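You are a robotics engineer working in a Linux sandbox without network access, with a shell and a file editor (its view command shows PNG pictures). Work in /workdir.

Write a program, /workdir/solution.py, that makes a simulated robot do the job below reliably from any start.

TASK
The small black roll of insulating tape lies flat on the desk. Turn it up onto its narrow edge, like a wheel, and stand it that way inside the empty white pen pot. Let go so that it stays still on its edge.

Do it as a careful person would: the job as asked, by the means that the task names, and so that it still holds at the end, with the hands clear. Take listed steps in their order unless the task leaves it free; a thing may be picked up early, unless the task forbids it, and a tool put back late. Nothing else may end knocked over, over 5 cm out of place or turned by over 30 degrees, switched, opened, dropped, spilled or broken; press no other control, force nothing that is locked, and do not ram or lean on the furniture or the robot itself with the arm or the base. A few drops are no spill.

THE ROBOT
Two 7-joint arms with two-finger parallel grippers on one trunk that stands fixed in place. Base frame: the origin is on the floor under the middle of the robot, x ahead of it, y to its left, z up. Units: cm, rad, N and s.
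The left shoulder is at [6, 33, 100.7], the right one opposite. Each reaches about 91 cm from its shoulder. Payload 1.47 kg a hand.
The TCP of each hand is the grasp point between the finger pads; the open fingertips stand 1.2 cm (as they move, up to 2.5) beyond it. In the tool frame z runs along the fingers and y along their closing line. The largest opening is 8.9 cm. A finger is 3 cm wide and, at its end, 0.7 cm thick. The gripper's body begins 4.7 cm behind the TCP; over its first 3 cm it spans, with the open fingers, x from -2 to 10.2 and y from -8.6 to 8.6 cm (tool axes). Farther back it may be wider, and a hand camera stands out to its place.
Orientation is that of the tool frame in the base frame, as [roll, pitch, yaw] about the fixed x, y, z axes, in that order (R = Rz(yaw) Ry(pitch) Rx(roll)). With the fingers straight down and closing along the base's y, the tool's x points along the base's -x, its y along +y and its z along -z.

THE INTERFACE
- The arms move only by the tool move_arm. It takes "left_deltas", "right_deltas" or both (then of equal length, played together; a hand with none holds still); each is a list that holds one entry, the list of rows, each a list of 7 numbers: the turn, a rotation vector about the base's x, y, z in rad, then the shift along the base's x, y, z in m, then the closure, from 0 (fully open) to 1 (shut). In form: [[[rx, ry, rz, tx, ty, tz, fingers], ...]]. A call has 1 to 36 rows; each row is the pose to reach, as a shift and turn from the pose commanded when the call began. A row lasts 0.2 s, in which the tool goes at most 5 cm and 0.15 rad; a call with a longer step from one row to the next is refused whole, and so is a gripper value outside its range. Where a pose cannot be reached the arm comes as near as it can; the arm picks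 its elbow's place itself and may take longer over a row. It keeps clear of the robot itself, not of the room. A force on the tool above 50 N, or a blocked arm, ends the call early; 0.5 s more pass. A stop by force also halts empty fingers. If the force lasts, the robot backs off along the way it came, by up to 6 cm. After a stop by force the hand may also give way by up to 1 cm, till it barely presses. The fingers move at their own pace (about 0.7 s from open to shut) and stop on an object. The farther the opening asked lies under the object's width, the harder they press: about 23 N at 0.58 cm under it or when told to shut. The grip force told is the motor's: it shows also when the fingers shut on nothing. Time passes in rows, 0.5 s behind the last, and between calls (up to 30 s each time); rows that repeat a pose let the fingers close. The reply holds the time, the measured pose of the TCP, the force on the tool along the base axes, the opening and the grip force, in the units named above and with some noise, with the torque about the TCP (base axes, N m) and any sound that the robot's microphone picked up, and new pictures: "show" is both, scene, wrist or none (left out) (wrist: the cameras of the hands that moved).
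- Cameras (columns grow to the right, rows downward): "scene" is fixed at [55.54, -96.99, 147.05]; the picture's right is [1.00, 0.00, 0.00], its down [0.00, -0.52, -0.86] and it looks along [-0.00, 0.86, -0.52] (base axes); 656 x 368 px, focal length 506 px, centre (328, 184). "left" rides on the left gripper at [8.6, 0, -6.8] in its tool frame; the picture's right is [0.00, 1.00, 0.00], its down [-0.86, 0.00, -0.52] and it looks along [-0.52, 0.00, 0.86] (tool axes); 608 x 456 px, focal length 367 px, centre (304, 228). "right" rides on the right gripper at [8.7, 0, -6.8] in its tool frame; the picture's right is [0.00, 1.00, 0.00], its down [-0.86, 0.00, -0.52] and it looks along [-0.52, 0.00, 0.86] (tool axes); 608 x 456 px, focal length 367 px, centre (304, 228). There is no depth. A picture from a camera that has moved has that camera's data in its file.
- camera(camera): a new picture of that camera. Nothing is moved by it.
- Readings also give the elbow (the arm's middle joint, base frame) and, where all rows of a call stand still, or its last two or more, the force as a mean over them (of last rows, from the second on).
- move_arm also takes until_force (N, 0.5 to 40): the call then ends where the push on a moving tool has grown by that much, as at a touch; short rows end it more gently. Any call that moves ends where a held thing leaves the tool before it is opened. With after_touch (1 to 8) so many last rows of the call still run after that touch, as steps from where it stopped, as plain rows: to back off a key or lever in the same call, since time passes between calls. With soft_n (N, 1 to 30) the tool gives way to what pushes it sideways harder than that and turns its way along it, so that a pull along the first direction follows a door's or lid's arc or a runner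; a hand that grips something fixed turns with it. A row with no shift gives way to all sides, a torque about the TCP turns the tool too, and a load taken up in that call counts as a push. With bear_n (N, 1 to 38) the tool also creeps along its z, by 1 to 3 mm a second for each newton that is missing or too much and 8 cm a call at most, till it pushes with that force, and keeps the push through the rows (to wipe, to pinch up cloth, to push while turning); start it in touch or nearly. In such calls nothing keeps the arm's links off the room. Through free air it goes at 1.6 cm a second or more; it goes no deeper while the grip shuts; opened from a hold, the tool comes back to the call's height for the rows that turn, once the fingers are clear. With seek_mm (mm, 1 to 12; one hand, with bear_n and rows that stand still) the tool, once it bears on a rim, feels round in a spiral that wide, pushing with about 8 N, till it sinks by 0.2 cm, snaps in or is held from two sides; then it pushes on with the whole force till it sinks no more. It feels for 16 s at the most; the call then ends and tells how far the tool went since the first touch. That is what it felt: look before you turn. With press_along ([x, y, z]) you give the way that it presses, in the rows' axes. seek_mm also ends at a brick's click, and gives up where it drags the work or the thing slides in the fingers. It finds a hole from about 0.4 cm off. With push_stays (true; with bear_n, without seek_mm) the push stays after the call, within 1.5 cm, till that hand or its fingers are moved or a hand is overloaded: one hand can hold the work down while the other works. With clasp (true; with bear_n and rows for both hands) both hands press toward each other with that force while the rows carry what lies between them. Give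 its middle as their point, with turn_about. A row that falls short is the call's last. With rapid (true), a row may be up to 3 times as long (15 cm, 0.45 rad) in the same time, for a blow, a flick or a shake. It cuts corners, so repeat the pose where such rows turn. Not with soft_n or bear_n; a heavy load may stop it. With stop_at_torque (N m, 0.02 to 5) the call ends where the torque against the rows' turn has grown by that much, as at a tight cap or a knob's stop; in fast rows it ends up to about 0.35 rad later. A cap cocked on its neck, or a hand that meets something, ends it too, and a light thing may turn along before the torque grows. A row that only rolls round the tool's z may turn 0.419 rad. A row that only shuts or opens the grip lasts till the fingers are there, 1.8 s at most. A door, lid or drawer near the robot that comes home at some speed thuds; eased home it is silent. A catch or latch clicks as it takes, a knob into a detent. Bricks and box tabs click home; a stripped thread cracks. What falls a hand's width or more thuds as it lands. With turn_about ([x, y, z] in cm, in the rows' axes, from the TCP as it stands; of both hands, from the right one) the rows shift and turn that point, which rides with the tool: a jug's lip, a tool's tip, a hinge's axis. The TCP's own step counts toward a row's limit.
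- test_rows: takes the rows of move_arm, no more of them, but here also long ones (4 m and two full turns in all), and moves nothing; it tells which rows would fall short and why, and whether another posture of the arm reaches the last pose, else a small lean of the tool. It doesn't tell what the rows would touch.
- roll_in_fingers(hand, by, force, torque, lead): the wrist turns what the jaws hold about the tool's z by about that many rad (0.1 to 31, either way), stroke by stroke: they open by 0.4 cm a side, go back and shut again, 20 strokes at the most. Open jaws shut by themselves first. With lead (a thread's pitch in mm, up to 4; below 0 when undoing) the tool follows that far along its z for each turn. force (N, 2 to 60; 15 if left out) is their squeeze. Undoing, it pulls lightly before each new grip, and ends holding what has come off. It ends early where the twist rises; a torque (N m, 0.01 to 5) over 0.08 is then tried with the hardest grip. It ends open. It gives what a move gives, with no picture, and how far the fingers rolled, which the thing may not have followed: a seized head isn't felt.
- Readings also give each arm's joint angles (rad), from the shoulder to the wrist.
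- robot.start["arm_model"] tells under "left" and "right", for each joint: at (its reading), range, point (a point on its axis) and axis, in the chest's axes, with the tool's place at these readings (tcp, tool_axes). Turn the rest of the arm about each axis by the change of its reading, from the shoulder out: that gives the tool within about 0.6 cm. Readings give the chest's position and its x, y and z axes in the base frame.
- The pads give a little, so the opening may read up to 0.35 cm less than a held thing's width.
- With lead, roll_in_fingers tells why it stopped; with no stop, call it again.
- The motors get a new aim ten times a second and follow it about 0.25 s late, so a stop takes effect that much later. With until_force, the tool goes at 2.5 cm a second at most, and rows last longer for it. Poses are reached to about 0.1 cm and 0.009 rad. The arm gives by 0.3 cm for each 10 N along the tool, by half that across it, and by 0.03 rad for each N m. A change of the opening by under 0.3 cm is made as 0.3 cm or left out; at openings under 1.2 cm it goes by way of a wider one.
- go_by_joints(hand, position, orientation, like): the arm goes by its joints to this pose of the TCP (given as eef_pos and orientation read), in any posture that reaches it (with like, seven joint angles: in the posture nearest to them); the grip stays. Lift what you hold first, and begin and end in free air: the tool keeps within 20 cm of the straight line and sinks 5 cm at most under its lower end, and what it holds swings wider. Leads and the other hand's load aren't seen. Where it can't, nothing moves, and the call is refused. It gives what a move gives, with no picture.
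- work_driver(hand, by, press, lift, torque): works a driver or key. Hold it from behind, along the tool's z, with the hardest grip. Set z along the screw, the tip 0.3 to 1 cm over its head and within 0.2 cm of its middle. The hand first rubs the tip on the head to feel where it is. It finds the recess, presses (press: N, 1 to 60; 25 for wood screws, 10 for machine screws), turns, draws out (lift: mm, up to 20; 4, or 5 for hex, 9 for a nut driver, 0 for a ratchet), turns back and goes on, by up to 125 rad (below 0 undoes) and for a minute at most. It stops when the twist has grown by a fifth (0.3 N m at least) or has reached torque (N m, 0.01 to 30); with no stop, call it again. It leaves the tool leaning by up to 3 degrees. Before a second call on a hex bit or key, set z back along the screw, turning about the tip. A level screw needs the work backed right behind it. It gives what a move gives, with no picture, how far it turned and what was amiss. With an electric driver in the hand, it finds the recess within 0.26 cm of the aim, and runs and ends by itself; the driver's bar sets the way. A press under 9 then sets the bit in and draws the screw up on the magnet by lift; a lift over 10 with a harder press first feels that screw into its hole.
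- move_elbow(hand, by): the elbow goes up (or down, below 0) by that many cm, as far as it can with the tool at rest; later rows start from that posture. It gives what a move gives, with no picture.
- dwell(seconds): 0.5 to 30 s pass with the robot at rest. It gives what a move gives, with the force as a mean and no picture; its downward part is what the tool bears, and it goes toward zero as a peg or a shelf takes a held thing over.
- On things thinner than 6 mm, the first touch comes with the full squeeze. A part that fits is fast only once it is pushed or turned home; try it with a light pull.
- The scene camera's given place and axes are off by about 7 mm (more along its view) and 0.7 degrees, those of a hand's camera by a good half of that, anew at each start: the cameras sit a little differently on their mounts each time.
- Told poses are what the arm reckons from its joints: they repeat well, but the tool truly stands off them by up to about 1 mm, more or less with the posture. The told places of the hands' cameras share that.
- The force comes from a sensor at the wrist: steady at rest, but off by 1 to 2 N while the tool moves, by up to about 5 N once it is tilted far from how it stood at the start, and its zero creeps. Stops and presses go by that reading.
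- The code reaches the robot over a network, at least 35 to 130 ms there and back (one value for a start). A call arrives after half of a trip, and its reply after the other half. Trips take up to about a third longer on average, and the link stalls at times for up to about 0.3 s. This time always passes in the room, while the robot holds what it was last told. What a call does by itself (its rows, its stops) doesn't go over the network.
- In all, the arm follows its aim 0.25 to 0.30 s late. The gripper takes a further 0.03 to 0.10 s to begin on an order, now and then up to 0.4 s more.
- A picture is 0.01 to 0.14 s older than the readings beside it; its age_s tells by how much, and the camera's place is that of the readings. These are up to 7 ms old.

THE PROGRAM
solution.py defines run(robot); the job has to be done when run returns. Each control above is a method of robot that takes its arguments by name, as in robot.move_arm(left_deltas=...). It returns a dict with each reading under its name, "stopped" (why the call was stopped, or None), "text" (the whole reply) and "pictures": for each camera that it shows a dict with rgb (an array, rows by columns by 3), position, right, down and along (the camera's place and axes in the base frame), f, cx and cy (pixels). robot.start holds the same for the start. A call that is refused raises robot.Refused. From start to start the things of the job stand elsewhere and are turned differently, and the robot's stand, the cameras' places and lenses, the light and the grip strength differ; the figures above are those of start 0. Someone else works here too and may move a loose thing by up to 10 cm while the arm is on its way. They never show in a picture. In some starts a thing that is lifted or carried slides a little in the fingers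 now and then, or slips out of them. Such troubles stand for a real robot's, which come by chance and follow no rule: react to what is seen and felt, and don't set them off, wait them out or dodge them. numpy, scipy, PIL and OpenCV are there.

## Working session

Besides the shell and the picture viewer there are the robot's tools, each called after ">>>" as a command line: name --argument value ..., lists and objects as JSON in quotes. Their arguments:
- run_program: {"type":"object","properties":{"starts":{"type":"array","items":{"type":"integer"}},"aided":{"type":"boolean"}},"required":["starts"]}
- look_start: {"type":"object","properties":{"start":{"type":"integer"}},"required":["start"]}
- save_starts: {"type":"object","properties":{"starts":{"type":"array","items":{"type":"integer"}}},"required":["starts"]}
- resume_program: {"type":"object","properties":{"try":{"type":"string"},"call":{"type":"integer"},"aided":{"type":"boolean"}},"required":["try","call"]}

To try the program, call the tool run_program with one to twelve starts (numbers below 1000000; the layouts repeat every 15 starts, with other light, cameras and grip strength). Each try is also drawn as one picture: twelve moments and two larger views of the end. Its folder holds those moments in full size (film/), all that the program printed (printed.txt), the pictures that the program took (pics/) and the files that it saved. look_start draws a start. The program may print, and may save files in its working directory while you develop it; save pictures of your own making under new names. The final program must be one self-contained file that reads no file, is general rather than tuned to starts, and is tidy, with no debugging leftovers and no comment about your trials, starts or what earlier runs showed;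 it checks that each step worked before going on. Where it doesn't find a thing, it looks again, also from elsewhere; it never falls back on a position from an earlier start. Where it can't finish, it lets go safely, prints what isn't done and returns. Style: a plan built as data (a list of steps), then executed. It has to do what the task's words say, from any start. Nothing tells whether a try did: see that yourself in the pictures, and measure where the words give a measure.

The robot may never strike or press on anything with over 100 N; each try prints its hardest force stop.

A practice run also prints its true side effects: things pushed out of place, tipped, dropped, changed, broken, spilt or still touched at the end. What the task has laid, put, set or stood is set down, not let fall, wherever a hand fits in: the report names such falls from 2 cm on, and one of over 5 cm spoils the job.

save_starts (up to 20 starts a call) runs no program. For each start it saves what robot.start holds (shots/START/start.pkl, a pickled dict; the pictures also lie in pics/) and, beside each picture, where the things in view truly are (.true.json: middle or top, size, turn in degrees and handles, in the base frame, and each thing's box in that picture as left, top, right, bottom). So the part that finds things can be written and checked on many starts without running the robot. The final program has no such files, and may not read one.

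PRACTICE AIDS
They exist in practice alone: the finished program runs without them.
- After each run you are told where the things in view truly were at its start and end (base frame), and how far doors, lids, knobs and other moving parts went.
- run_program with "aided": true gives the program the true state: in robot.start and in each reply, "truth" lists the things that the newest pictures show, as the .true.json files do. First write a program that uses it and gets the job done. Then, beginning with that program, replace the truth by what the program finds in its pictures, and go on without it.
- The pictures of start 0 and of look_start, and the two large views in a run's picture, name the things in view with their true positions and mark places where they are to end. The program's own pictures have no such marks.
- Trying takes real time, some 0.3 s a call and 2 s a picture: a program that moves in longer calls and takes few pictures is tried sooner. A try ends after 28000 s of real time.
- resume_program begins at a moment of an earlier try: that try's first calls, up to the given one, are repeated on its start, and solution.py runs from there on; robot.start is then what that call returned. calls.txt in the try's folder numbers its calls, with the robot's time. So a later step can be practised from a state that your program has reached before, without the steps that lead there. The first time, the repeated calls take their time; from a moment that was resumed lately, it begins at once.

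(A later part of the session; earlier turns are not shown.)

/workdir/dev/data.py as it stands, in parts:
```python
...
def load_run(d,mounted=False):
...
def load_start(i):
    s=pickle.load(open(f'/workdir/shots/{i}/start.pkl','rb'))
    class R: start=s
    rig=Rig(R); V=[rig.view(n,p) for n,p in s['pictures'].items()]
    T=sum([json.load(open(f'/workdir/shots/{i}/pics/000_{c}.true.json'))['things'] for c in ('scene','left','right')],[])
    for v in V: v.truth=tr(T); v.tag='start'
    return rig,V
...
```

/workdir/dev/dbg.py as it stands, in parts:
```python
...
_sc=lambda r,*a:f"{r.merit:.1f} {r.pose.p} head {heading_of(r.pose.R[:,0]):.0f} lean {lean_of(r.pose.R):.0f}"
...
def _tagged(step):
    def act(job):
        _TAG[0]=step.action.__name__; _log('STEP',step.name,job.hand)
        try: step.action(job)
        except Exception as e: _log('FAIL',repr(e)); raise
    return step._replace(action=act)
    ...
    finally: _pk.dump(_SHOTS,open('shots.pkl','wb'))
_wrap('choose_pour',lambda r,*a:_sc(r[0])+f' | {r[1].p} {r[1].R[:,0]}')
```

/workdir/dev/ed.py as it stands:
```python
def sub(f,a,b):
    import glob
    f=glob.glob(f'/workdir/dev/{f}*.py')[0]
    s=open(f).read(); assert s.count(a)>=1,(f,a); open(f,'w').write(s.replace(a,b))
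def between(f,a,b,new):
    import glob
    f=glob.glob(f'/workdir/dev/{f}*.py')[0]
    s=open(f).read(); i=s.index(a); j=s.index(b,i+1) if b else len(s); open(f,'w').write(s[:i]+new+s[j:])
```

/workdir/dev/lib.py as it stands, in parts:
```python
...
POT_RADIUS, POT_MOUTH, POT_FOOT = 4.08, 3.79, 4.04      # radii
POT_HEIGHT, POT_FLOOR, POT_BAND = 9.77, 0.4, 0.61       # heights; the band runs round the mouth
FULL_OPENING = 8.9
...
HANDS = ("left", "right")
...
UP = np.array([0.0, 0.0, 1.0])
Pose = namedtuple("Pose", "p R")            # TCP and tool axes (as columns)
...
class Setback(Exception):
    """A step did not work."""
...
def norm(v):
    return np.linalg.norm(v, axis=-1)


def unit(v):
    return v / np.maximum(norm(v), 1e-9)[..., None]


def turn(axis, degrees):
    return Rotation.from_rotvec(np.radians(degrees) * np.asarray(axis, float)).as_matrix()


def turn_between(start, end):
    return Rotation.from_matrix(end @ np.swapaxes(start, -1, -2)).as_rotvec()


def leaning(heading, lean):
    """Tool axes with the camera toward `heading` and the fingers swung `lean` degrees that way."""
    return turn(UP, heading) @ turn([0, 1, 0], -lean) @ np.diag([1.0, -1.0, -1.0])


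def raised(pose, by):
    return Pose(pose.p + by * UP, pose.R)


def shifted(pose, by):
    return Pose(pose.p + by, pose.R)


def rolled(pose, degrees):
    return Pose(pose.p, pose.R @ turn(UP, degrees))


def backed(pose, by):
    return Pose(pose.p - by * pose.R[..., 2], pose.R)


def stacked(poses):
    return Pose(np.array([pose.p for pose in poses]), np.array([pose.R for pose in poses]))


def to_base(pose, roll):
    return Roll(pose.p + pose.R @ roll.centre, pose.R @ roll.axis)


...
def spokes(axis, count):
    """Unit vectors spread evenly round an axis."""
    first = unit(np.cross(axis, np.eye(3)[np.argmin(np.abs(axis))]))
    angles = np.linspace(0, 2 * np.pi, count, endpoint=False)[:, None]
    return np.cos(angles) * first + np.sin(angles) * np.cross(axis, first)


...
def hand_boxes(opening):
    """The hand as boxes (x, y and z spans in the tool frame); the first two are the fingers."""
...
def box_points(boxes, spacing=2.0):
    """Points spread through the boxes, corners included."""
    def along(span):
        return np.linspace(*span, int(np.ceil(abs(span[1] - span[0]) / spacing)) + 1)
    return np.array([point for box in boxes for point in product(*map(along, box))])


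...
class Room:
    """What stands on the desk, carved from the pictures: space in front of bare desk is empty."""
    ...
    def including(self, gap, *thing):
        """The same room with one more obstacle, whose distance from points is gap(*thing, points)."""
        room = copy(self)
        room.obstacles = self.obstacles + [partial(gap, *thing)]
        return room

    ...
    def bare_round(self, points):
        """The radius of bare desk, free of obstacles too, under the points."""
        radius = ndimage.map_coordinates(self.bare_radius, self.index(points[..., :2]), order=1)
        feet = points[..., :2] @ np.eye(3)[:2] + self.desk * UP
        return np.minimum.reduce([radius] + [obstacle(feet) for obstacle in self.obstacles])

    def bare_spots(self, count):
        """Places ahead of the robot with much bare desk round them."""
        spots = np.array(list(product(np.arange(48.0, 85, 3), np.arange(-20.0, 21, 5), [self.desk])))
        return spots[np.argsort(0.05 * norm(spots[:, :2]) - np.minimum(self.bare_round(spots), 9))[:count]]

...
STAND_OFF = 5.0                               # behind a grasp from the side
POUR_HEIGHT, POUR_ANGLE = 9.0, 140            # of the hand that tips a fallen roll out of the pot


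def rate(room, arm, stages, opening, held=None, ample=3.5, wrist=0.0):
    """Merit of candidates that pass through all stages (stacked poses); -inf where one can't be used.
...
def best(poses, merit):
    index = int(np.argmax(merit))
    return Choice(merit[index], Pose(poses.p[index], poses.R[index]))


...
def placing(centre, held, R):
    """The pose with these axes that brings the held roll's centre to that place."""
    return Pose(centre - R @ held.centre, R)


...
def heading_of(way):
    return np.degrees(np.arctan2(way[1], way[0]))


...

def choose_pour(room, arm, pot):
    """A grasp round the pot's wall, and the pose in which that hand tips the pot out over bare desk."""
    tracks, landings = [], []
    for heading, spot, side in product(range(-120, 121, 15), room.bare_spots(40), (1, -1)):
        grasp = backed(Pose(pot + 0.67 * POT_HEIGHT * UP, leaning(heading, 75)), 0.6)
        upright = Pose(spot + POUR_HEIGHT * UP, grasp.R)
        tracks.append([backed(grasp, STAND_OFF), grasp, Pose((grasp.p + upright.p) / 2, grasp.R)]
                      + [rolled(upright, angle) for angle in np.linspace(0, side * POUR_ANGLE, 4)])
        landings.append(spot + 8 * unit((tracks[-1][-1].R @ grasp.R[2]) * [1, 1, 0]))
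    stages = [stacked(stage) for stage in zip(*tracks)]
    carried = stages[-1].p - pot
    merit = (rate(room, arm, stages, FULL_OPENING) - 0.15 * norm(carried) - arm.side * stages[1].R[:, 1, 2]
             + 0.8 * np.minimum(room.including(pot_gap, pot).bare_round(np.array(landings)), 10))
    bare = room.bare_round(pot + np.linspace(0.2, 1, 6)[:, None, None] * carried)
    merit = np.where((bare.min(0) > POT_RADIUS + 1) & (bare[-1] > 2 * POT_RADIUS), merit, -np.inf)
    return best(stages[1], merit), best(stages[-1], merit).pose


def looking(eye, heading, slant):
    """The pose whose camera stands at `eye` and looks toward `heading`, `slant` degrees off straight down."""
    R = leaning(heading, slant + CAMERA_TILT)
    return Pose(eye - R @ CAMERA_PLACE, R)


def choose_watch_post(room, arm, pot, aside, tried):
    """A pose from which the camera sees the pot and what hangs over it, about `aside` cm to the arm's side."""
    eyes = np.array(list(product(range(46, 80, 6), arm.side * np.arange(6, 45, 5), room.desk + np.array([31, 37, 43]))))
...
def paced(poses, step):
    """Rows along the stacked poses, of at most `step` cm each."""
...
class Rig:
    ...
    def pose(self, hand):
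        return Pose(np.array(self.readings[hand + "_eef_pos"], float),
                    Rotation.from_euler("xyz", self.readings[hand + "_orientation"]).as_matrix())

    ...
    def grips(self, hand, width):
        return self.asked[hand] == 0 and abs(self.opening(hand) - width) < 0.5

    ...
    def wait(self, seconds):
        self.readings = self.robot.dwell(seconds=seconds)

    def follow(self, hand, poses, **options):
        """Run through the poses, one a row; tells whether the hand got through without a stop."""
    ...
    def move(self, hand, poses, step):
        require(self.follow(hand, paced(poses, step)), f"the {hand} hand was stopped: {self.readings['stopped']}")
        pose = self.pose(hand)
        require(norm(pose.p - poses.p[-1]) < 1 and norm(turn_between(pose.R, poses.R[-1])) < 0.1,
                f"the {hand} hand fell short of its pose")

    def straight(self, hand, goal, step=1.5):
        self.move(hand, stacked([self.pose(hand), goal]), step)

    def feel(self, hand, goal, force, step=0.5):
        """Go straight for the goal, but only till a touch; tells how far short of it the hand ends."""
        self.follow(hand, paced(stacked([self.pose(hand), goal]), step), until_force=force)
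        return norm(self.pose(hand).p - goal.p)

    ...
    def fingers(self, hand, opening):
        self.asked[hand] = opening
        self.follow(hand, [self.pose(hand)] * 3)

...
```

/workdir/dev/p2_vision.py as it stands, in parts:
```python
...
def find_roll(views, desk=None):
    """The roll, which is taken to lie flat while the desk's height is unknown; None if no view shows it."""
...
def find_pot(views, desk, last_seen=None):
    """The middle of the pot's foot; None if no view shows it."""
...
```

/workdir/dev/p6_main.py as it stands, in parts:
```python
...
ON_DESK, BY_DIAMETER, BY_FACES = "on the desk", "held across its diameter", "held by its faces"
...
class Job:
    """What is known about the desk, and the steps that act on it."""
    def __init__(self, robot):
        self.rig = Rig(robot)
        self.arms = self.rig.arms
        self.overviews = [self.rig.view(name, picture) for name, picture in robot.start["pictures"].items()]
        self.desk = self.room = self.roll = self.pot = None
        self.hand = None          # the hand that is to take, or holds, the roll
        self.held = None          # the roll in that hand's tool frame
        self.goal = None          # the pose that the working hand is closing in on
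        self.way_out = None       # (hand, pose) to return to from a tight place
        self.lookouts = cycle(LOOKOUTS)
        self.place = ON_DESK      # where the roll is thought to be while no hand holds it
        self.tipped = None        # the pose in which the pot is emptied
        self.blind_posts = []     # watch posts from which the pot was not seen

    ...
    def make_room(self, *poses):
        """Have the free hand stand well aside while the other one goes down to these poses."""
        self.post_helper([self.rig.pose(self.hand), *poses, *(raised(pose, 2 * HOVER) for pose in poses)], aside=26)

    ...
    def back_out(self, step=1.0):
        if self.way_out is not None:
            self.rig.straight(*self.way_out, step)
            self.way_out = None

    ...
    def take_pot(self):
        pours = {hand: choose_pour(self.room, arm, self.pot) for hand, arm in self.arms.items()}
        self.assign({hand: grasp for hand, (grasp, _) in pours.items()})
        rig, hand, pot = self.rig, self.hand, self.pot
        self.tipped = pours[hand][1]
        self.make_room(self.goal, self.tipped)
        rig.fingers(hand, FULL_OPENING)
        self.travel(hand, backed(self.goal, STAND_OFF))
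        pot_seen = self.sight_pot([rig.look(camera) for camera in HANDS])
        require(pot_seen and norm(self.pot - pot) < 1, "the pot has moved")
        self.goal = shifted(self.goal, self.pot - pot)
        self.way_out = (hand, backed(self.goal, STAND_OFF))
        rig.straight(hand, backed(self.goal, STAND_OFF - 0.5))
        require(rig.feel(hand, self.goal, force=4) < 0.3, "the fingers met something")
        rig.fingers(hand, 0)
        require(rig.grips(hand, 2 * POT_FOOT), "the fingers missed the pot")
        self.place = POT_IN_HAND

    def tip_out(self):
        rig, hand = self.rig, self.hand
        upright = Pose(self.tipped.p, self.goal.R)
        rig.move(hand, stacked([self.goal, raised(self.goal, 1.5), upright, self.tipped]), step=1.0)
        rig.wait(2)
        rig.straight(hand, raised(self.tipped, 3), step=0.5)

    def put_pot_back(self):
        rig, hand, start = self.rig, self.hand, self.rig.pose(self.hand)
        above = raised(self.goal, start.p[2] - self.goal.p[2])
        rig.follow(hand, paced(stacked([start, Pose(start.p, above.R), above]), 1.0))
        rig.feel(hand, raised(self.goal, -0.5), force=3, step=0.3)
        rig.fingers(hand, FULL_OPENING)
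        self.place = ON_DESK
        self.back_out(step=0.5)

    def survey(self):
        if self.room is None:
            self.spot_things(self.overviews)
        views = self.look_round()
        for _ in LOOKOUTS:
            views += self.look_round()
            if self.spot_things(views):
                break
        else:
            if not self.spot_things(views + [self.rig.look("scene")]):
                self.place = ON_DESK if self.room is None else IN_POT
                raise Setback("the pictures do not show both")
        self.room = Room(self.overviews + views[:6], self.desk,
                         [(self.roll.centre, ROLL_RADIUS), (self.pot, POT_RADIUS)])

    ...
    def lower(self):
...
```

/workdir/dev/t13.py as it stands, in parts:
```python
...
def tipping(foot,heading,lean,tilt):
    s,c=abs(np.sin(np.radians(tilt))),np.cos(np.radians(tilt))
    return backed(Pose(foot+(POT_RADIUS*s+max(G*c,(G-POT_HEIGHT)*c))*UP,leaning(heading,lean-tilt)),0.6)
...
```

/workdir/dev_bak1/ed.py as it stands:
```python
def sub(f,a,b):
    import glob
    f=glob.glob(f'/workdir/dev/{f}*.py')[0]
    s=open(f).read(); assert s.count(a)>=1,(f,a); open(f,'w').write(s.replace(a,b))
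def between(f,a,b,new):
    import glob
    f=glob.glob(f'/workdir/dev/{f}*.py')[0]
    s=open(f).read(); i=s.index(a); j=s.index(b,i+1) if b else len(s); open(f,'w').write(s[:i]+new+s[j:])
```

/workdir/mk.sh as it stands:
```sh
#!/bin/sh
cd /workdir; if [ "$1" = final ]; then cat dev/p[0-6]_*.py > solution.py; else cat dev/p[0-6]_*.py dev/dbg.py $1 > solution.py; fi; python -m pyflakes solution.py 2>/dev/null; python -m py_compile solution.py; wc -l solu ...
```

```bash
cd /workdir/dev && python - <<'E'
from ed import *
sub('p4','''POUR_HEIGHT, POUR_ANGLE = 9.0, 140            # of the hand that tips a fallen roll out of the pot
''','''POUR_LEAN, POUR_ANGLE = 60, 160               # of the hand that tips a fallen roll out of the pot
''')
between('p4','def choose_pour(','def looking(','''def choose_pour(room, arm, pot):
    """A grasp round the pot's wall, and the poses in which that hand tips the pot out just over bare desk."""
    foot = np.vstack([POT_RADIUS * spokes(UP, 24) + height * UP for height in (0, POT_HEIGHT)])
    grasp = backed(Pose(0.6 * POT_HEIGHT * UP, leaning(0, POUR_LEAN)), 0.6)
    body = np.vstack([(foot - grasp.p) @ grasp.R, box_points(hand_boxes(2 * POT_RADIUS))])
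    tracks, landings = [], []
    for side in (1, -1):
        turns = [rolled(grasp, angle).R for angle in np.linspace(0, side * POUR_ANGLE, 9)]
        heights = [0.8 - (body @ R[2]).min() for R in turns]
        for heading, spot in product(range(-120, 121, 15), room.bare_spots(40)):
            swing = turn(UP, heading)
            taking = Pose(pot + swing @ grasp.p, swing @ grasp.R)
            tracks.append([backed(taking, STAND_OFF), taking]
                          + [Pose(spot + height * UP, swing @ R) for height, R in zip(heights, turns)])
            landings.append(spot + 7 * unit((swing @ turns[-1] @ grasp.R[2]) * [1, 1, 0]))
    stages = [stacked(stage) for stage in zip(*tracks)]
    carried = (stages[-1].p - pot) * [1, 1, 0]
    merit = (rate(room, arm, stages[:2] + stages[2::2], FULL_OPENING) - 0.15 * norm(carried)
             - arm.side * stages[1].R[:, 1, 2]
             + 0.8 * np.minimum(room.including(pot_gap, pot).bare_round(np.array(landings)), 10))
    bare = room.bare_round(pot + np.linspace(0.2, 1, 6)[:, None, None] * carried)
    merit = np.where((bare.min(0) > POT_RADIUS + 1) & (bare[-1] > 2 * POT_RADIUS), merit, -np.inf)
    return best(stages[1], merit), tracks[np.argmax(merit)][2:]


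''')
E
cat > t17.py <<'E'
from data import *
# gap between the pot and the hand's body for pour grasps
pts=np.vstack([r*spokes(UP,72)+h*UP for h in np.linspace(0,POT_HEIGHT,20) for r in (3.8,4.08)])
for lean in (55,60,65,70,75):
  for frac in (.5,.6,.67,.75):
    for back in (0.3,0.6,):
        g=backed(Pose(frac*POT_HEIGHT*UP,leaning(0,lean)),back)
        loc=(pts-g.p)@g.R
        out=[]
        for box in np.sort(hand_boxes(8.16)[8:],2):
            b=np.maximum(box[:,0]-loc,loc-box[:,1]); out.append((norm(np.maximum(b,0))+np.minimum(b.max(-1),0)).min())
        print(lean,frac,back,np.array(out))
E
python t17.py; ls ../runs/015_start20; grep -E "take_pot|tip_out|put_pot" ../runs/015_start20/moves.txt | cut -c1-250 | head -20
```

```text
55 0.5 0.3 [-0.85  2.66  4.48  3.43  5.25]
55 0.5 0.6 [-0.55  2.96  4.73  3.71  5.37]
55 0.6 0.3 [-0.58  3.22  4.48  4.29  6.19]
55 0.6 0.6 [-0.28  3.52  4.73  4.55  6.31]
55 0.67 0.3 [-0.19  3.61  4.48  4.92  6.85]
55 0.67 0.6 [0.11 3.91 4.73 5.17 6.98]
55 0.75 0.3 [0.26 4.06 4.49 5.65 7.61]
55 0.75 0.6 [0.56 4.36 4.73 5.89 7.75]
60 0.5 0.3 [-0.46  2.82  4.6   3.42  4.94]
60 0.5 0.6 [-0.42  3.12  4.86  3.71  5.05]
60 0.6 0.3 [-0.49  3.31  4.6   4.16  5.9 ]
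60 0.6 0.6 [-0.19  3.61  4.86  4.43  6.01]
60 0.67 0.3 [-0.15  3.65  4.6   4.72  6.57]
60 0.67 0.6 [0.15 3.95 4.86 4.99 6.69]
60 0.75 0.3 [0.25 4.05 4.6  5.41 7.35]
60 0.75 0.6 [0.55 4.35 4.86 5.66 7.47]
65 0.5 0.3 [-0.33  3.04  4.65  3.55  4.61]
65 0.5 0.6 [-0.03  3.34  4.92  3.85  4.73]
65 0.6 0.3 [-0.35  3.45  4.65  4.12  5.59]
65 0.6 0.6 [-0.05  3.75  4.92  4.41  5.71]
65 0.67 0.3 [-0.06  3.74  4.65  4.61  6.27]
65 0.67 0.6 [0.24 4.04 4.93 4.88 6.39]
65 0.75 0.3 [0.27 4.07 4.65 5.21 7.05]
65 0.75 0.6 [0.57 4.37 4.92 5.48 7.17]
70 0.5 0.3 [0.02 3.3  4.64 3.8  4.3 ]
70 0.5 0.6 [0.15 3.6  4.92 4.1  4.4 ]
70 0.6 0.3 [0.01 3.63 4.64 4.19 5.28]
70 0.6 0.6 [0.15 3.93 4.92 4.49 5.38]
70 0.67 0.3 [0.06 3.86 4.64 4.57 5.96]
70 0.67 0.6 [0.36 4.16 4.92 4.86 6.06]
70 0.75 0.3 [0.33 4.13 4.64 5.08 6.74]
70 0.75 0.6 [0.63 4.43 4.92 5.36 6.85]
75 0.5 0.3 [0.19 3.6  4.55 4.09 3.97]
75 0.5 0.6 [0.49 3.9  4.84 4.39 4.1 ]
75 0.6 0.3 [0.18 3.85 4.55 4.36 4.94]
75 0.6 0.6 [0.48 4.15 4.84 4.66 5.06]
75 0.67 0.3 [0.22 4.02 4.55 4.62 5.62]
75 0.67 0.6 [0.52 4.32 4.85 4.92 5.73]
75 0.75 0.3 [0.43 4.23 4.56 5.02 6.4 ]
75 0.75 0.6 [0.73 4.53 4.84 5.31 6.51]
calls.txt
film
film.png
moves.txt
pics
printed.txt
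shots.pkl
solution.py
    take_pot l t 103.7 [61.48 24.73 94.59] err [ 0.03 -0.03  0.05] 0.004 w 8.89 F [1.2, 0.1, 0.3] q [-0.1, 0.2, 0.1, 2.0, 0.8, 0.8, -1.4] el 129 [69.  14.1 77.3] 180 
    take_pot l t 105.8 [58.65 29.96 96.08] err [-0.04 -0.02 -0.03] 0.004 w 8.89 F [1.6, -0.4, 1.6] q [-0.3, 0.1, 0.0, 2.2, 1.3, 1.0, -2.1] el 130 [69.  14.1 77.3] 180 
    take_pot r t 107.1 [ 61.22 -11.01 103.98] err [ 0.   -0.01  0.  ] 0.0 w 8.89 F [-0.1, 0.7, 0.1] q [0.4, -0.0, 0.0, 2.2, 0.1, 0.3, -0.2] el 130 [69.  14.1 77.3] 180 
    take_pot r t 109.4 [64.3  -3.1  96.14] err [-0.05 -0.   -0.  ] 0.005 w 8.89 F [0.0, 0.3, 0.1] q [0.2, 0.4, 0.2, 1.8, 0.5, 0.6, -0.8] el 126 [69.  14.1 77.3] 180 
    take_pot r t 111.7 [66.93  3.23 89.92] err [ 0.07 -0.01  0.05] 0.004 w 8.89 F [0.0, 0.6, 0.3] q [0.1, 0.7, 0.4, 1.5, 0.8, 0.8, -1.4] el 119 [69.  14.1 77.3] 180 
    take_pot r t 114.2 [69.19  9.25 84.  ] err [-0.01  0.08  0.01] 0.008 w 8.89 F [-0.3, 0.3, -0.3] q [-0.0, 1.2, 0.7, 1.2, 1.0, 0.8, -2.1] el 107 [69.  14.1 77.3] 180 
    take_pot r t 117.4 [69.14  9.54 83.86] err [-0.04 -0.09 -0.05] 0.006 w 8.89 F [0.2, 0.4, -0.3] q [0.3, 1.1, 0.1, 1.1, 1.5, 1.1, -2.2] el 109 [69.  14.1 77.3] 180 
    take_pot r t 120.7 [69.19 14.05 82.75] err [ 0.01  0.07 -0.  ] 0.006 w 8.89 F [0.0, 0.3, 0.0] q [0.3, 1.2, 0.2, 1.0, 1.5, 1.0, -2.1] el 106 [69.  14.1 77.3] 180 
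    take_pot r t 122.4 [69.19 14.02 82.73] err [ 0.   -0.03 -0.02] 0.0 w 7.96 F [-0.3, 0.1, 0.2] q [0.3, 1.2, 0.2, 1.0, 1.5, 1.0, -2.1] el 106 [69.  14.1 77.4] 180 
    tip_out r t 131.2 [66.02  4.99 84.99] err [ 0.02 -0.01 -0.01] 0.005 w 8.01 F [0.1, 0.6, -0.7] q [0.2, 0.9, 0.1, 1.4, 1.5, 1.1, 0.2] el 114 [84.2 -1.6 77.4] 171 
    tip_out r t 136.5 [65.98  5.01 88.05] err [-0.02  0.01  0.05] 0.007 w 8.01 F [-0.1, 0.7, -1.0] q [0.2, 0.9, 0.1, 1.4, 1.5, 1.1, 0.2] el 116 [84.2 -1.6 77.4] 171 
    put_pot_back r t 141.5 [65.95  4.96 88.03] err [-3.23 -9.02 -0.02] 0.17 w 2.24 F [-0.9, 0.3, 0.0] q [0.2, 0.9, 0.1, 1.4, 1.5, 1.1, -2.1] el 116 [84.2 -1.6 77.4] 171 ['stopped in row 23 (right hand): the held thing left the tool; the commanded pos
    put_pot_back r t 151.0 [69.16 13.99 82.22] err [-0.02  0.01 -0.03] 0.01 w 0.0 F [0.1, 0.3, 0.0] q [0.3, 1.2, 0.2, 1.0, 1.4, 1.0, -2.1] el 106 [84.2 -1.6 77.4] 171 
    put_pot_back r t 152.9 [69.17 13.98 82.25] err [ 0.01 -0.01  0.03] 0.002 w 8.89 F [0.1, 0.3, 0.0] q [0.3, 1.2, 0.2, 1.0, 1.4, 1.0, -2.1] el 106 [84.2 -1.6 77.4] 171 
    put_pot_back r t 156.4 [69.25  9.1  84.02] err [ 0.07 -0.05 -0.02] 0.006 w 8.89 F [-0.1, 0.4, -0.3] q [0.2, 1.1, 0.2, 1.1, 1.4, 1.1, -2.2] el 109 [84.2 -1.6 77.4] 171 
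```

```bash
cd /workdir/dev && python - <<'E'
from ed import *
sub('p4','''    foot = np.vstack([POT_RADIUS * spokes(UP, 24) + height * UP for height in (0, POT_HEIGHT)])
    grasp = backed(Pose(0.6 * POT_HEIGHT * UP, leaning(0, POUR_LEAN)), 0.6)
    body = np.vstack([(foot - grasp.p)''','''    rims = np.vstack([POT_RADIUS * spokes(UP, 24) + height * UP for height in (0, POT_HEIGHT)])
    grasp = backed(Pose(0.72 * POT_HEIGHT * UP, leaning(0, POUR_LEAN)), 0.6)
    body = np.vstack([(rims - grasp.p)''')
sub('p6','''        self.tipped = None        # the pose in which the pot is emptied
''','''        self.tipping = None       # the poses through which the pot is emptied
''')
sub('p6','''        self.tipped = pours[hand][1]
        self.make_room(self.goal, self.tipped)''','''        self.tipping = pours[hand][1]
        self.make_room(self.goal, *self.tipping[::4])''')
between('p6','    def tip_out(self):','    def survey(self):','''    def tip_out(self):
        rig, hand, tipped = self.rig, self.hand, self.tipping[-1]
        rig.move(hand, stacked([self.goal, raised(self.goal, 0.8)] + self.tipping), step=0.7)
        rig.wait(2)
        toward_mouth = tipped.R @ self.goal.R[2]
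        rig.straight(hand, shifted(tipped, -3 * toward_mouth), step=0.5)

    def put_pot_back(self):
        rig, hand = self.rig, self.hand
        start, self.place = rig.pose(hand), ON_DESK
        if rig.grips(hand, 2 * POT_FOOT):
            nearest = np.argmin([norm(turn_between(start.R, pose.R)) for pose in self.tipping])
            way = [start] + [raised(pose, 1.5) for pose in self.tipping[nearest::-1]] + [raised(self.goal, 0.8)]
            if rig.follow(hand, paced(stacked(way), 0.7)):
                rig.feel(hand, raised(self.goal, -0.5), force=3, step=0.2)
        if not rig.grips(hand, 2 * POT_FOOT):
            print("The pot has slipped out of the fingers.")
        self.way_out = (hand, raised(backed(rig.pose(hand), STAND_OFF + 2), 1))
        rig.fingers(hand, FULL_OPENING)
        self.back_out(step=0.5)

''')
sub('dbg','''_sc(r[0])+f' | {r[1].p} {r[1].R[:,0]}')''','''_sc(r[0])+f' | {r[1][-1].p} {r[1][-1].R@r[0].pose.R[2]} {[round(p.p[2],1) for p in r[1]]}')''')
E
cat trueroom.py | head -60; cat t14.py
```

```text
from data import *
# true clutter, for start 13's stand; off shifts it
def true_filled(off=(0,0),res=1.0):
    c=np.moveaxis(np.indices(Room.SHAPE),0,-1)+np.append(Room.ORIGIN,76.)
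    return true_gap(c,off)
def boxgap(P,lo,hi):
    b=np.maximum(np.array(lo)-P,P-np.array(hi)); return norm(np.maximum(b,0))+np.minimum(b.max(-1),0)
def cyl(P,c,r,top):
    a=norm(P[...,:2]-c)-r; b=P[...,2]-top
    return np.hypot(np.maximum(a,0),np.maximum(b,0))+np.minimum(np.maximum(a,b),0)
def true_gap(P,off=(0,0)):
    P=P-np.append(off,0)
    lap=np.maximum(boxgap(P,(77.3,-43.5,70),(100,-7.6,89.5)),(P[...,2]-80.2-(P[...,0]-78)*.4245)*.92)
    return np.minimum.reduce([cyl(P,(84.5,11.4),4.0,85.5),cyl(P,(84.5,11.4),3.4+(np.clip(P[...,2],76,93.3)-85)*.16,93.3),lap,boxgap(P,(81,25,70),(95,41,80.2)),cyl(P,(94.5,19.5),5,80.5),boxgap(P,(104,-99,0),(140,99,200)),boxgap(P,(74,43,70),(90,90,78.5))])
class TrueRoom(Room):
    def __init__(s,off=(0,0)): s.desk=76.; s.obstacles=[]; s.off=off
    def gap(s,P): return np.minimum.reduce([true_gap(P,s.off)]+[o(P) for o in s.obstacles])
from trueroom import *
V=load_run('../runs/015_start20',True); rig,V0=load_start(5)
roll=find_roll(V[10:14],76.); print(roll)
for pot in (np.array([56.3,6,76]),np.array([69.3,14.6,76])):
  room=Room(V0+V[10:14],76.,[(roll.centre,3.1),(np.array([56.3,6,76]),4.08)]).including(pot_gap,pot)
  P=open_pulls(room,roll); print(len(P))
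  for R in (room,TrueRoom().including(pot_gap,pot)):
    for p in P[:3]: print(p,[choose_hook(R,rig.arms[h],roll,p).merit for h in HANDS])
    for h in HANDS:
        arm=rig.arms[h]; o=list(product(range(-90,90,6),range(25,61,5))); poses=stacked([hook(roll,*x) for x in o]); j,s=arm.solve(poses); g=np.where(s>.05,R.clearance(arm,j,0),-9); i=np.argmax(g)
        pts=box_points(hand_boxes(0)); gg=R.gap(poses.p[i]+pts@poses.R[i].T); print(h,o[i],g[i],pts[np.argmin(gg)],gg.min())
```

```bash
cd /workdir/dev && python - <<'E'
from ed import *
sub('p6','''        if not rig.grips(hand, 2 * POT_FOOT):
            print("The pot has slipped out of the fingers.")
        self.way_out = (hand, raised(backed(rig.pose(hand), STAND_OFF + 2), 1))
        rig.fingers(hand, FULL_OPENING)
        self.back_out(step=0.5)
''','''        if rig.grips(hand, 2 * POT_FOOT):
            rig.fingers(hand, FULL_OPENING)
        else:
            print("The pot has slipped out of the fingers.")
            self.way_out = (hand, raised(rig.pose(hand), POT_HEIGHT))
        self.back_out(step=0.5)
''')
E
cat > t18.py <<'E'
from data import *
import time
for d in sorted(glob.glob('../runs/016_*')+glob.glob('../runs/014_start2[234]')):
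    n=int(d.split('start')[1]); rig,_=load_start(n%15); V=load_run(d,True)
    roll=find_roll(V[3:7]); desk=roll.centre[2]-.95; pot=find_pot(V[3:7],desk)
    room=Room(V[:7],desk,[(roll.centre,3.1),(pot,4.08)])
    o=[]; t=time.time()
    for h in HANDS:
        c,tp=choose_pour(room,rig.arms[h],pot); o.append(f"{h} {c.merit:.1f} head {heading_of(c.pose.R[:,0]):.0f} at {tp[-1].p} dir {tp[-1].R@c.pose.R[2]}")
    print(n,pot[:2],*o,round(time.time()-t,1))
print([p.p[2]-desk for p in tp])
E
python t18.py
```

```text
22 [ 76.66 -10.89] left 12.5 head -60 at [72.   -5.   82.53] dir [-0.16  0.88 -0.45] right 11.4 head -15 at [72.   -5.   82.53] dir [-0.73  0.5  -0.45] 1.5
23 [73.28 18.73] left 11.1 head 15 at [72.  10.  82.6] dir [-0.73 -0.5  -0.45] right 12.1 head 60 at [72.  10.  82.6] dir [-0.16 -0.88 -0.45] 1.5
24 [75.31  5.02] left 12.2 head -90 at [75.   15.   82.72] dir [ 0.3   0.84 -0.45] right 12.1 head 60 at [75.   -5.   82.72] dir [-0.16 -0.88 -0.45] 1.5
25 [77.67 12.75] left 12.5 head -60 at [78.   20.   82.91] dir [-0.16  0.88 -0.45] right 12.5 head 60 at [78.    5.   82.91] dir [-0.16 -0.88 -0.45] 1.5
26 [63.83 16.61] left 10.7 head 60 at [69.   10.   82.69] dir [-0.16 -0.88 -0.45] right 12.6 head 90 at [66.   10.   82.69] dir [ 0.3  -0.84 -0.45] 1.5
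27 [70.82  6.4 ] left 12.4 head -90 at [69.   15.   82.67] dir [ 0.3   0.84 -0.45] right 12.5 head 75 at [75.    0.   82.67] dir [ 0.07 -0.89 -0.45] 1.6
28 [67.51  4.81] left 12.0 head -75 at [69.   15.   82.56] dir [ 0.07  0.89 -0.45] right 12.1 head 75 at [66.   -5.   82.56] dir [ 0.07 -0.89 -0.45] 1.5
29 [62.59  8.5 ] left 12.4 head -75 at [66.   15.   82.73] dir [ 0.07  0.89 -0.45] right 12.3 head 90 at [66.    0.   82.73] dir [ 0.3  -0.84 -0.45] 1.5
30 [72.92 14.1 ] left 12.0 head -45 at [66.   20.   82.78] dir [-0.38  0.8  -0.45] right 12.2 head 60 at [72.    5.   82.78] dir [-0.16 -0.88 -0.45] 1.5
31 [62.48 11.9 ] left 12.3 head -90 at [60.   20.   82.62] dir [ 0.3   0.84 -0.45] right 12.5 head 90 at [66.    5.   82.62] dir [ 0.3  -0.84 -0.45] 1.5
32 [58.75 -0.38] left 12.4 head -105 at [63.   5.  82.7] dir [ 0.5   0.73 -0.45] right 12.0 head 75 at [ 63.  -10.   82.7] dir [ 0.07 -0.89 -0.45] 1.5
33 [64.73 -6.06] left 12.5 head -90 at [69.    0.   82.75] dir [ 0.3   0.84 -0.45] right 12.1 head 75 at [ 69.   -15.    82.75] dir [ 0.07 -0.89 -0.45] 1.5
34 [63.53 22.33] left 10.9 head 60 at [63.   15.   82.59] dir [-0.16 -0.88 -0.45] right 12.6 head 90 at [63.   15.   82.59] dir [ 0.3  -0.84 -0.45] 1.5
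35 [69.26 14.65] left 12.0 head -60 at [63.   20.   82.37] dir [-0.16  0.88 -0.45] right 12.2 head 75 at [69.    5.   82.37] dir [ 0.07 -0.89 -0.45] 1.5
36 [77.85 13.53] left 11.4 head -30 at [75.  20.  82.9] dir [-0.58  0.68 -0.45] right 12.2 head 60 at [78.   5.  82.9] dir [-0.16 -0.88 -0.45] 1.4
[np.float64(8.1344), np.float64(9.024718710264466), np.float64(9.200899714685605), np.float64(8.680859773847402), np.float64(7.518199283968627), np.float64(6.372793541285915), np.float64(6.271567189320621), np.float64(5.825448996341137), np.float64(6.679792247937598)]
```

```bash
cd /workdir/dev && cat > x_drop.py <<'E'

_dropped=[]
def _drop(job):
    if _dropped: return Job.lower(job)
    _dropped.append(1); rig,hand=job.rig,job.hand
    pose=rig.pose(hand); c=to_base(pose,job.held).centre
    R=turn(pose.R[:,0],-25*job.arms[hand].side)@pose.R
    rig.straight(hand,placing(c-1.5*UP,job.held,R),.5)
    rig.fingers(hand,5); rig.wait(1); rig.fingers(hand,0)
    rig.straight(hand,pose)
    raise Setback('practice drop')
_drop.__name__='lower'
PLAN=[_tagged(s._replace(action=_drop)) if s.name.startswith('lower') else s for s in PLAN]
E
cd .. && ./mk.sh dev/x_drop.py
```

```text
1568 solution.py
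```

>>> run_program --starts '[25,26,29,22]' --aided true

```text
start 25: the program ran to its end; ended at 151 s after 91 calls; force stops 0; side effects: none; picture: runs/017_start25/film.png
truly, at the start (base frame, cm): insulating tape middle [63.9, -10.8, 76.9], turned -39.0 degrees; pen pot top [77.7, 12.8, 76.4], turned 127.0 degrees; pen pot middle [77.7, 12.8, 80.9], turned 127.0 degrees
truly, at the end (base frame, cm): insulating tape middle [77.4, 11.9, 79.5], turned -18.0 degrees; pen pot top [77.7, 12.8, 76.4], turned 127.0 degrees; pen pot middle [77.7, 12.8, 80.9], turned 127.0 degrees; fineliner pen middle [87.1, 13.2, 84.7], turned 143.0 degrees; fineliner pen middle [86.6, 11.4, 84.4], turned 179.0 degrees; fineliner pen middle [88.6, 14.3, 85.0], turned 107.0 degrees; fineliner pen middle [87.1, 9.7, 84.1], turned -145.0 degrees; grey laptop lid middle [92.1, -25.6, 83.5], turned to -0.0 degrees (shut 0.0, open 100.0); fineliner pen middle [90.4, 14.1, 84.1], turned 71.0 degrees; fineliner pen middle [88.5, 8.5, 85.0], turned -109.0 degrees; fineliner pen middle [91.9, 13.1, 84.4], turned 35.0 degrees; grey laptop middle [93.8, -25.7, 82.7], turned -92.0 degrees; fineliner pen middle [90.3, 8.6, 84.1], turned -73.0 degrees; fineliner pen middle [92.5, 11.3, 84.7], turned -1.0 degrees; fineliner pen middle [91.9, 9.6, 85.0], turned -37.0 degrees; headset middle [93.1, 32.9, 78.1], turned -80.0 degrees
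truly, parts that move: grey laptop lid turns from 0 (shut) to 100 (open) degrees: -0 at the start, -0 to -0 on the way, -0 at the end; keyboard plus key slides from 0 (shut) to 2 (open) mm: -0 at the start, -0 to -0 on the way, -0 at the end; keyboard number pad nine key slides from 0 (shut) to 2 (open) mm: -0 at the start, -0 to -0 on the way, -0 at the end; keyboard number pad three key slides from 0 (shut) to 2 (open) mm: -0 at the start, -0 to -0 on the way, -0 at the end
Could not pick the roll up: the roll is no longer under the hand.
Could not lower the roll to the pot's floor: practice drop.
Done: the roll stands on its edge in the pot.

start 26: the program ran to its end; ended at 307 s after 180 calls; force stops 0; side effects: none; picture: runs/017_start26/film.png
truly, at the start (base frame, cm): insulating tape middle [73.8, -7.4, 76.9], turned 99.0 degrees; pen pot top [63.8, 16.6, 76.4], turned 3.0 degrees; pen pot middle [63.8, 16.6, 80.9], turned 3.0 degrees; fineliner pen middle [82.1, 8.2, 84.7], turned 143.0 degrees; fineliner pen middle [81.6, 6.4, 84.4], turned 179.0 degrees; fineliner pen middle [83.6, 9.3, 85.0], turned 107.0 degrees; fineliner pen middle [82.1, 4.7, 84.1], turned -145.0 degrees
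truly, at the end (base frame, cm): insulating tape middle [63.9, 16.0, 79.5], turned 171.0 degrees; pen pot top [63.8, 16.6, 76.4], turned 3.0 degrees; pen pot middle [63.8, 16.6, 80.9], turned 3.0 degrees; grey laptop lid middle [87.1, -30.6, 83.5], turned to -0.0 degrees (shut 0.0, open 100.0); fineliner pen middle [82.1, 8.2, 84.7], turned 143.0 degrees; fineliner pen middle [83.6, 9.3, 85.0], turned 107.0 degrees; grey laptop middle [88.8, -30.7, 82.7], turned -92.0 degrees; fineliner pen middle [83.5, 3.5, 85.0], turned -109.0 degrees; fineliner pen middle [82.1, 4.7, 84.1], turned -145.0 degrees; fineliner pen middle [81.6, 6.4, 84.4], turned 179.0 degrees; fineliner pen middle [85.4, 9.1, 84.1], turned 71.0 degrees; fineliner pen middle [85.3, 3.6, 84.1], turned -73.0 degrees; laptop stand middle [87.8, -30.6, 80.9], turned -92.0 degrees
truly, parts that move: keyboard number pad three key slides from 0 (shut) to 2 (open) mm: -0 at the start, -0 to -0 on the way, -0 at the end; grey laptop lid turns from 0 (shut) to 100 (open) degrees: -0 at the start, -0 to -0 on the way, -0 at the end; keyboard number pad zero key slides from 0 (shut) to 2 (open) mm: -0 at the start, -0 to -0 on the way, -0 at the end; keyboard number pad two key slides from 0 (shut) to 2 (open) mm: -0 at the start, -0 to -0 on the way, -0 at the end; keyboard number pad six key slides from 0 (shut) to 2 (open) mm: -0 at the start, -0 to -0 on the way, -0 at the end; keyboard number pad one key slides from 0 (shut) to 2 (open) mm: -0 at the start, -0 to -0 on the way, -0 at the end; keyboard forward arrow key slides from 0 (shut) to 2 (open) mm: -0 at the start, -0 to -0 on the way, -0 at the end; keyboard number pad five key slides from 0 (shut) to 2 (open) mm: -0 at the start, -0 to -0 on the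 way, -0 at the end
Could not bring the roll upright over the pot: the left hand was stopped: stopped in row 8 (left hand): the held thing left the tool; the commanded pose is now the measured one.
Could not take the roll by its faces: the left hand was stopped: stopped in row 7 (left hand): the held thing left the tool; the commanded pose is now the measured one.
Could not lower the roll to the pot's floor: practice drop.
Done: the roll stands on its edge in the pot.

start 29: the program ran to its end; ended at 104 s after 63 calls; force stops 0; side effects: none; picture: runs/017_start29/film.png
truly, at the start (base frame, cm): insulating tape middle [63.5, -17.9, 76.9], turned -167.0 degrees; pen pot top [62.6, 8.5, 76.4], turned -10.0 degrees; pen pot middle [62.6, 8.5, 80.9], turned -10.0 degrees
truly, at the end (base frame, cm): insulating tape middle [62.3, 7.7, 79.5], turned 163.0 degrees; pen pot middle [62.6, 8.5, 80.9], turned -10.0 degrees; fineliner pen middle [87.1, 3.2, 84.7], turned 143.0 degrees; fineliner pen middle [86.6, 1.4, 84.4], turned 179.0 degrees; fineliner pen middle [88.6, 4.3, 85.0], turned 107.0 degrees; grey laptop lid middle [92.1, -35.6, 83.5], turned to -0.0 degrees (shut 0.0, open 100.0); fineliner pen middle [87.1, -0.3, 84.1], turned -145.0 degrees
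truly, parts that move: grey laptop lid turns from 0 (shut) to 100 (open) degrees: -0 at the start, -0 to -0 on the way, -0 at the end; keyboard number pad three key slides from 0 (shut) to 2 (open) mm: -0 at the start, -0 to -0 on the way, -0 at the end; keyboard number pad zero key slides from 0 (shut) to 2 (open) mm: -0 at the start, -0 to -0 on the way, -0 at the end; keyboard number pad two key slides from 0 (shut) to 2 (open) mm: -0 at the start, -0 to -0 on the way, -0 at the end; keyboard forward arrow key slides from 0 (shut) to 2 (open) mm: -0 at the start, -0 to -0 on the way, -0 at the end; keyboard number pad six key slides from 0 (shut) to 2 (open) mm: -0 at the start, -0 to -0 on the way, -0 at the end; keyboard number pad one key slides from 0 (shut) to 2 (open) mm: -0 at the start, -0 to -0 on the way, -0 at the end
Could not lower the roll to the pot's floor: practice drop.
Done: the roll stands on its edge in the pot.

start 22: the program ran to its end; ended at 177 s after 101 calls; force stops 0; side effects: none; picture: runs/017_start22/film.png
truly, at the start (base frame, cm): insulating tape middle [66.1, -0.3, 76.9], turned 174.0 degrees; pen pot top [76.7, -10.9, 76.4], turned -166.0 degrees; fineliner pen middle [82.1, 3.2, 84.7], turned 143.0 degrees; fineliner pen middle [81.6, 1.4, 84.4], turned 179.0 degrees; fineliner pen middle [83.6, 4.3, 85.0], turned 107.0 degrees; fineliner pen middle [82.1, -0.3, 84.1], turned -145.0 degrees
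truly, at the end (base frame, cm): insulating tape middle [77.1, -10.3, 79.5], turned 160.0 degrees; pen pot top [76.7, -10.9, 76.4], turned -166.0 degrees; fineliner pen middle [82.1, 3.2, 84.7], turned 143.0 degrees; grey laptop lid middle [87.1, -35.6, 83.5], turned to -0.0 degrees (shut 0.0, open 100.0); fineliner pen middle [83.6, 4.3, 85.0], turned 107.0 degrees; fineliner pen middle [81.6, 1.4, 84.4], turned 179.0 degrees; grey laptop middle [88.8, -35.7, 82.7], turned -92.0 degrees; pen pot middle [76.7, -10.9, 80.9], turned -166.0 degrees; fineliner pen middle [85.4, 4.1, 84.1], turned 71.0 degrees; fineliner pen middle [82.1, -0.3, 84.1], turned -145.0 degrees; keyboard number pad three key middle [79.0, 36.3, 77.8], slid to -0.0 (shut 0.0, open 0.2); headset middle [88.1, 22.9, 78.1], turned -80.0 degrees; keyboard number pad zero key middle [77.1, 39.1, 77.8], slid to -0.0 (shut 0.0, open 0.2); keyboard number pad two key middle [79.0, 38.2, 77.8], slid to -0.0 (shut 0.0, open 0.2); fineliner pen middle [83.5, -1.5, 85.0], turned -109.0 degrees; keyboard number pad six key middle [80.9, 36.4, 77.8], slid to -0.0 (shut 0.0, open 0.2)
truly, parts that move: grey laptop lid turns from 0 (shut) to 100 (open) degrees: -0 at the start, -0 to -0 on the way, -0 at the end; keyboard number pad three key slides from 0 (shut) to 2 (open) mm: -0 at the start, -0 to -0 on the way, -0 at the end; keyboard plus key slides from 0 (shut) to 2 (open) mm: -0 at the start, -0 to -0 on the way, -0 at the end; keyboard number pad six key slides from 0 (shut) to 2 (open) mm: -0 at the start, -0 to -0 on the way, -0 at the end; keyboard number pad two key slides from 0 (shut) to 2 (open) mm: -0 at the start, -0 to -0 on the way, -0 at the end; keyboard number pad zero key slides from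 0 (shut) to 2 (open) mm: -0 at the start, -0 to -0 on the way, -0 at the end; keyboard number pad nine key slides from 0 (shut) to 2 (open) mm: -0 at the start, -0 to -0 on the way, -0 at the end; keyboard minus key slides from 0 (shut) to 2 (open) mm: -0 at the start, -0 to -0 on the way, -0 at the end
Could not pick the roll up: the left hand was stopped: stopped in row 6 (left hand): the held thing left the tool; the commanded pose is now the measured one.
Could not lower the roll to the pot's floor: practice drop.
Done: the roll stands on its edge in the pot.
```

```bash
cd /workdir && sed -i 's/-25\*job/-60*job/; s/c-1.5\*UP/c-0.5*UP/' dev/x_drop.py && ./mk.sh dev/x_drop.py; grep -E "find_roll|FAIL" runs/017_start25/moves.txt | cut -c1-200
```

```text
1568 solution.py
  * find_roll [0, 1, 2] [ 64.75 -10.71  76.12] [-0.  0.  1.] ERR [ 0.85  0.09 -0.78] cpu 0.1
  * find_roll [3, 4, 5, 6] [ 63.97 -10.84  77.1 ] [ 0. -0.  1.] ERR [ 0.07 -0.04  0.2 ] cpu 0.1
  * find_roll [8] [ 63.96 -10.83  77.  ] [ 0. -0.  1.] ERR [ 0.06 -0.03  0.1 ] cpu 0.2
  * find_roll ('None', [[9]]) cpu 0.1
FAIL Setback('the roll is no longer under the hand')
  * find_roll [10, 11, 12, 13] [ 68.41 -13.78  77.16] [-0. -0.  1.] ERR [ 0.01 -0.08  0.26] cpu 0.4
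  * find_roll [15] [ 68.44 -13.79  76.97] [0. 0. 1.] ERR [ 0.04 -0.09  0.07] cpu 0.2
  * find_roll [16] [ 68.44 -13.78  76.98] [-0. -0.  1.] ERR [ 0.04 -0.08  0.08] cpu 0.0
FAIL Setback('practice drop')
```

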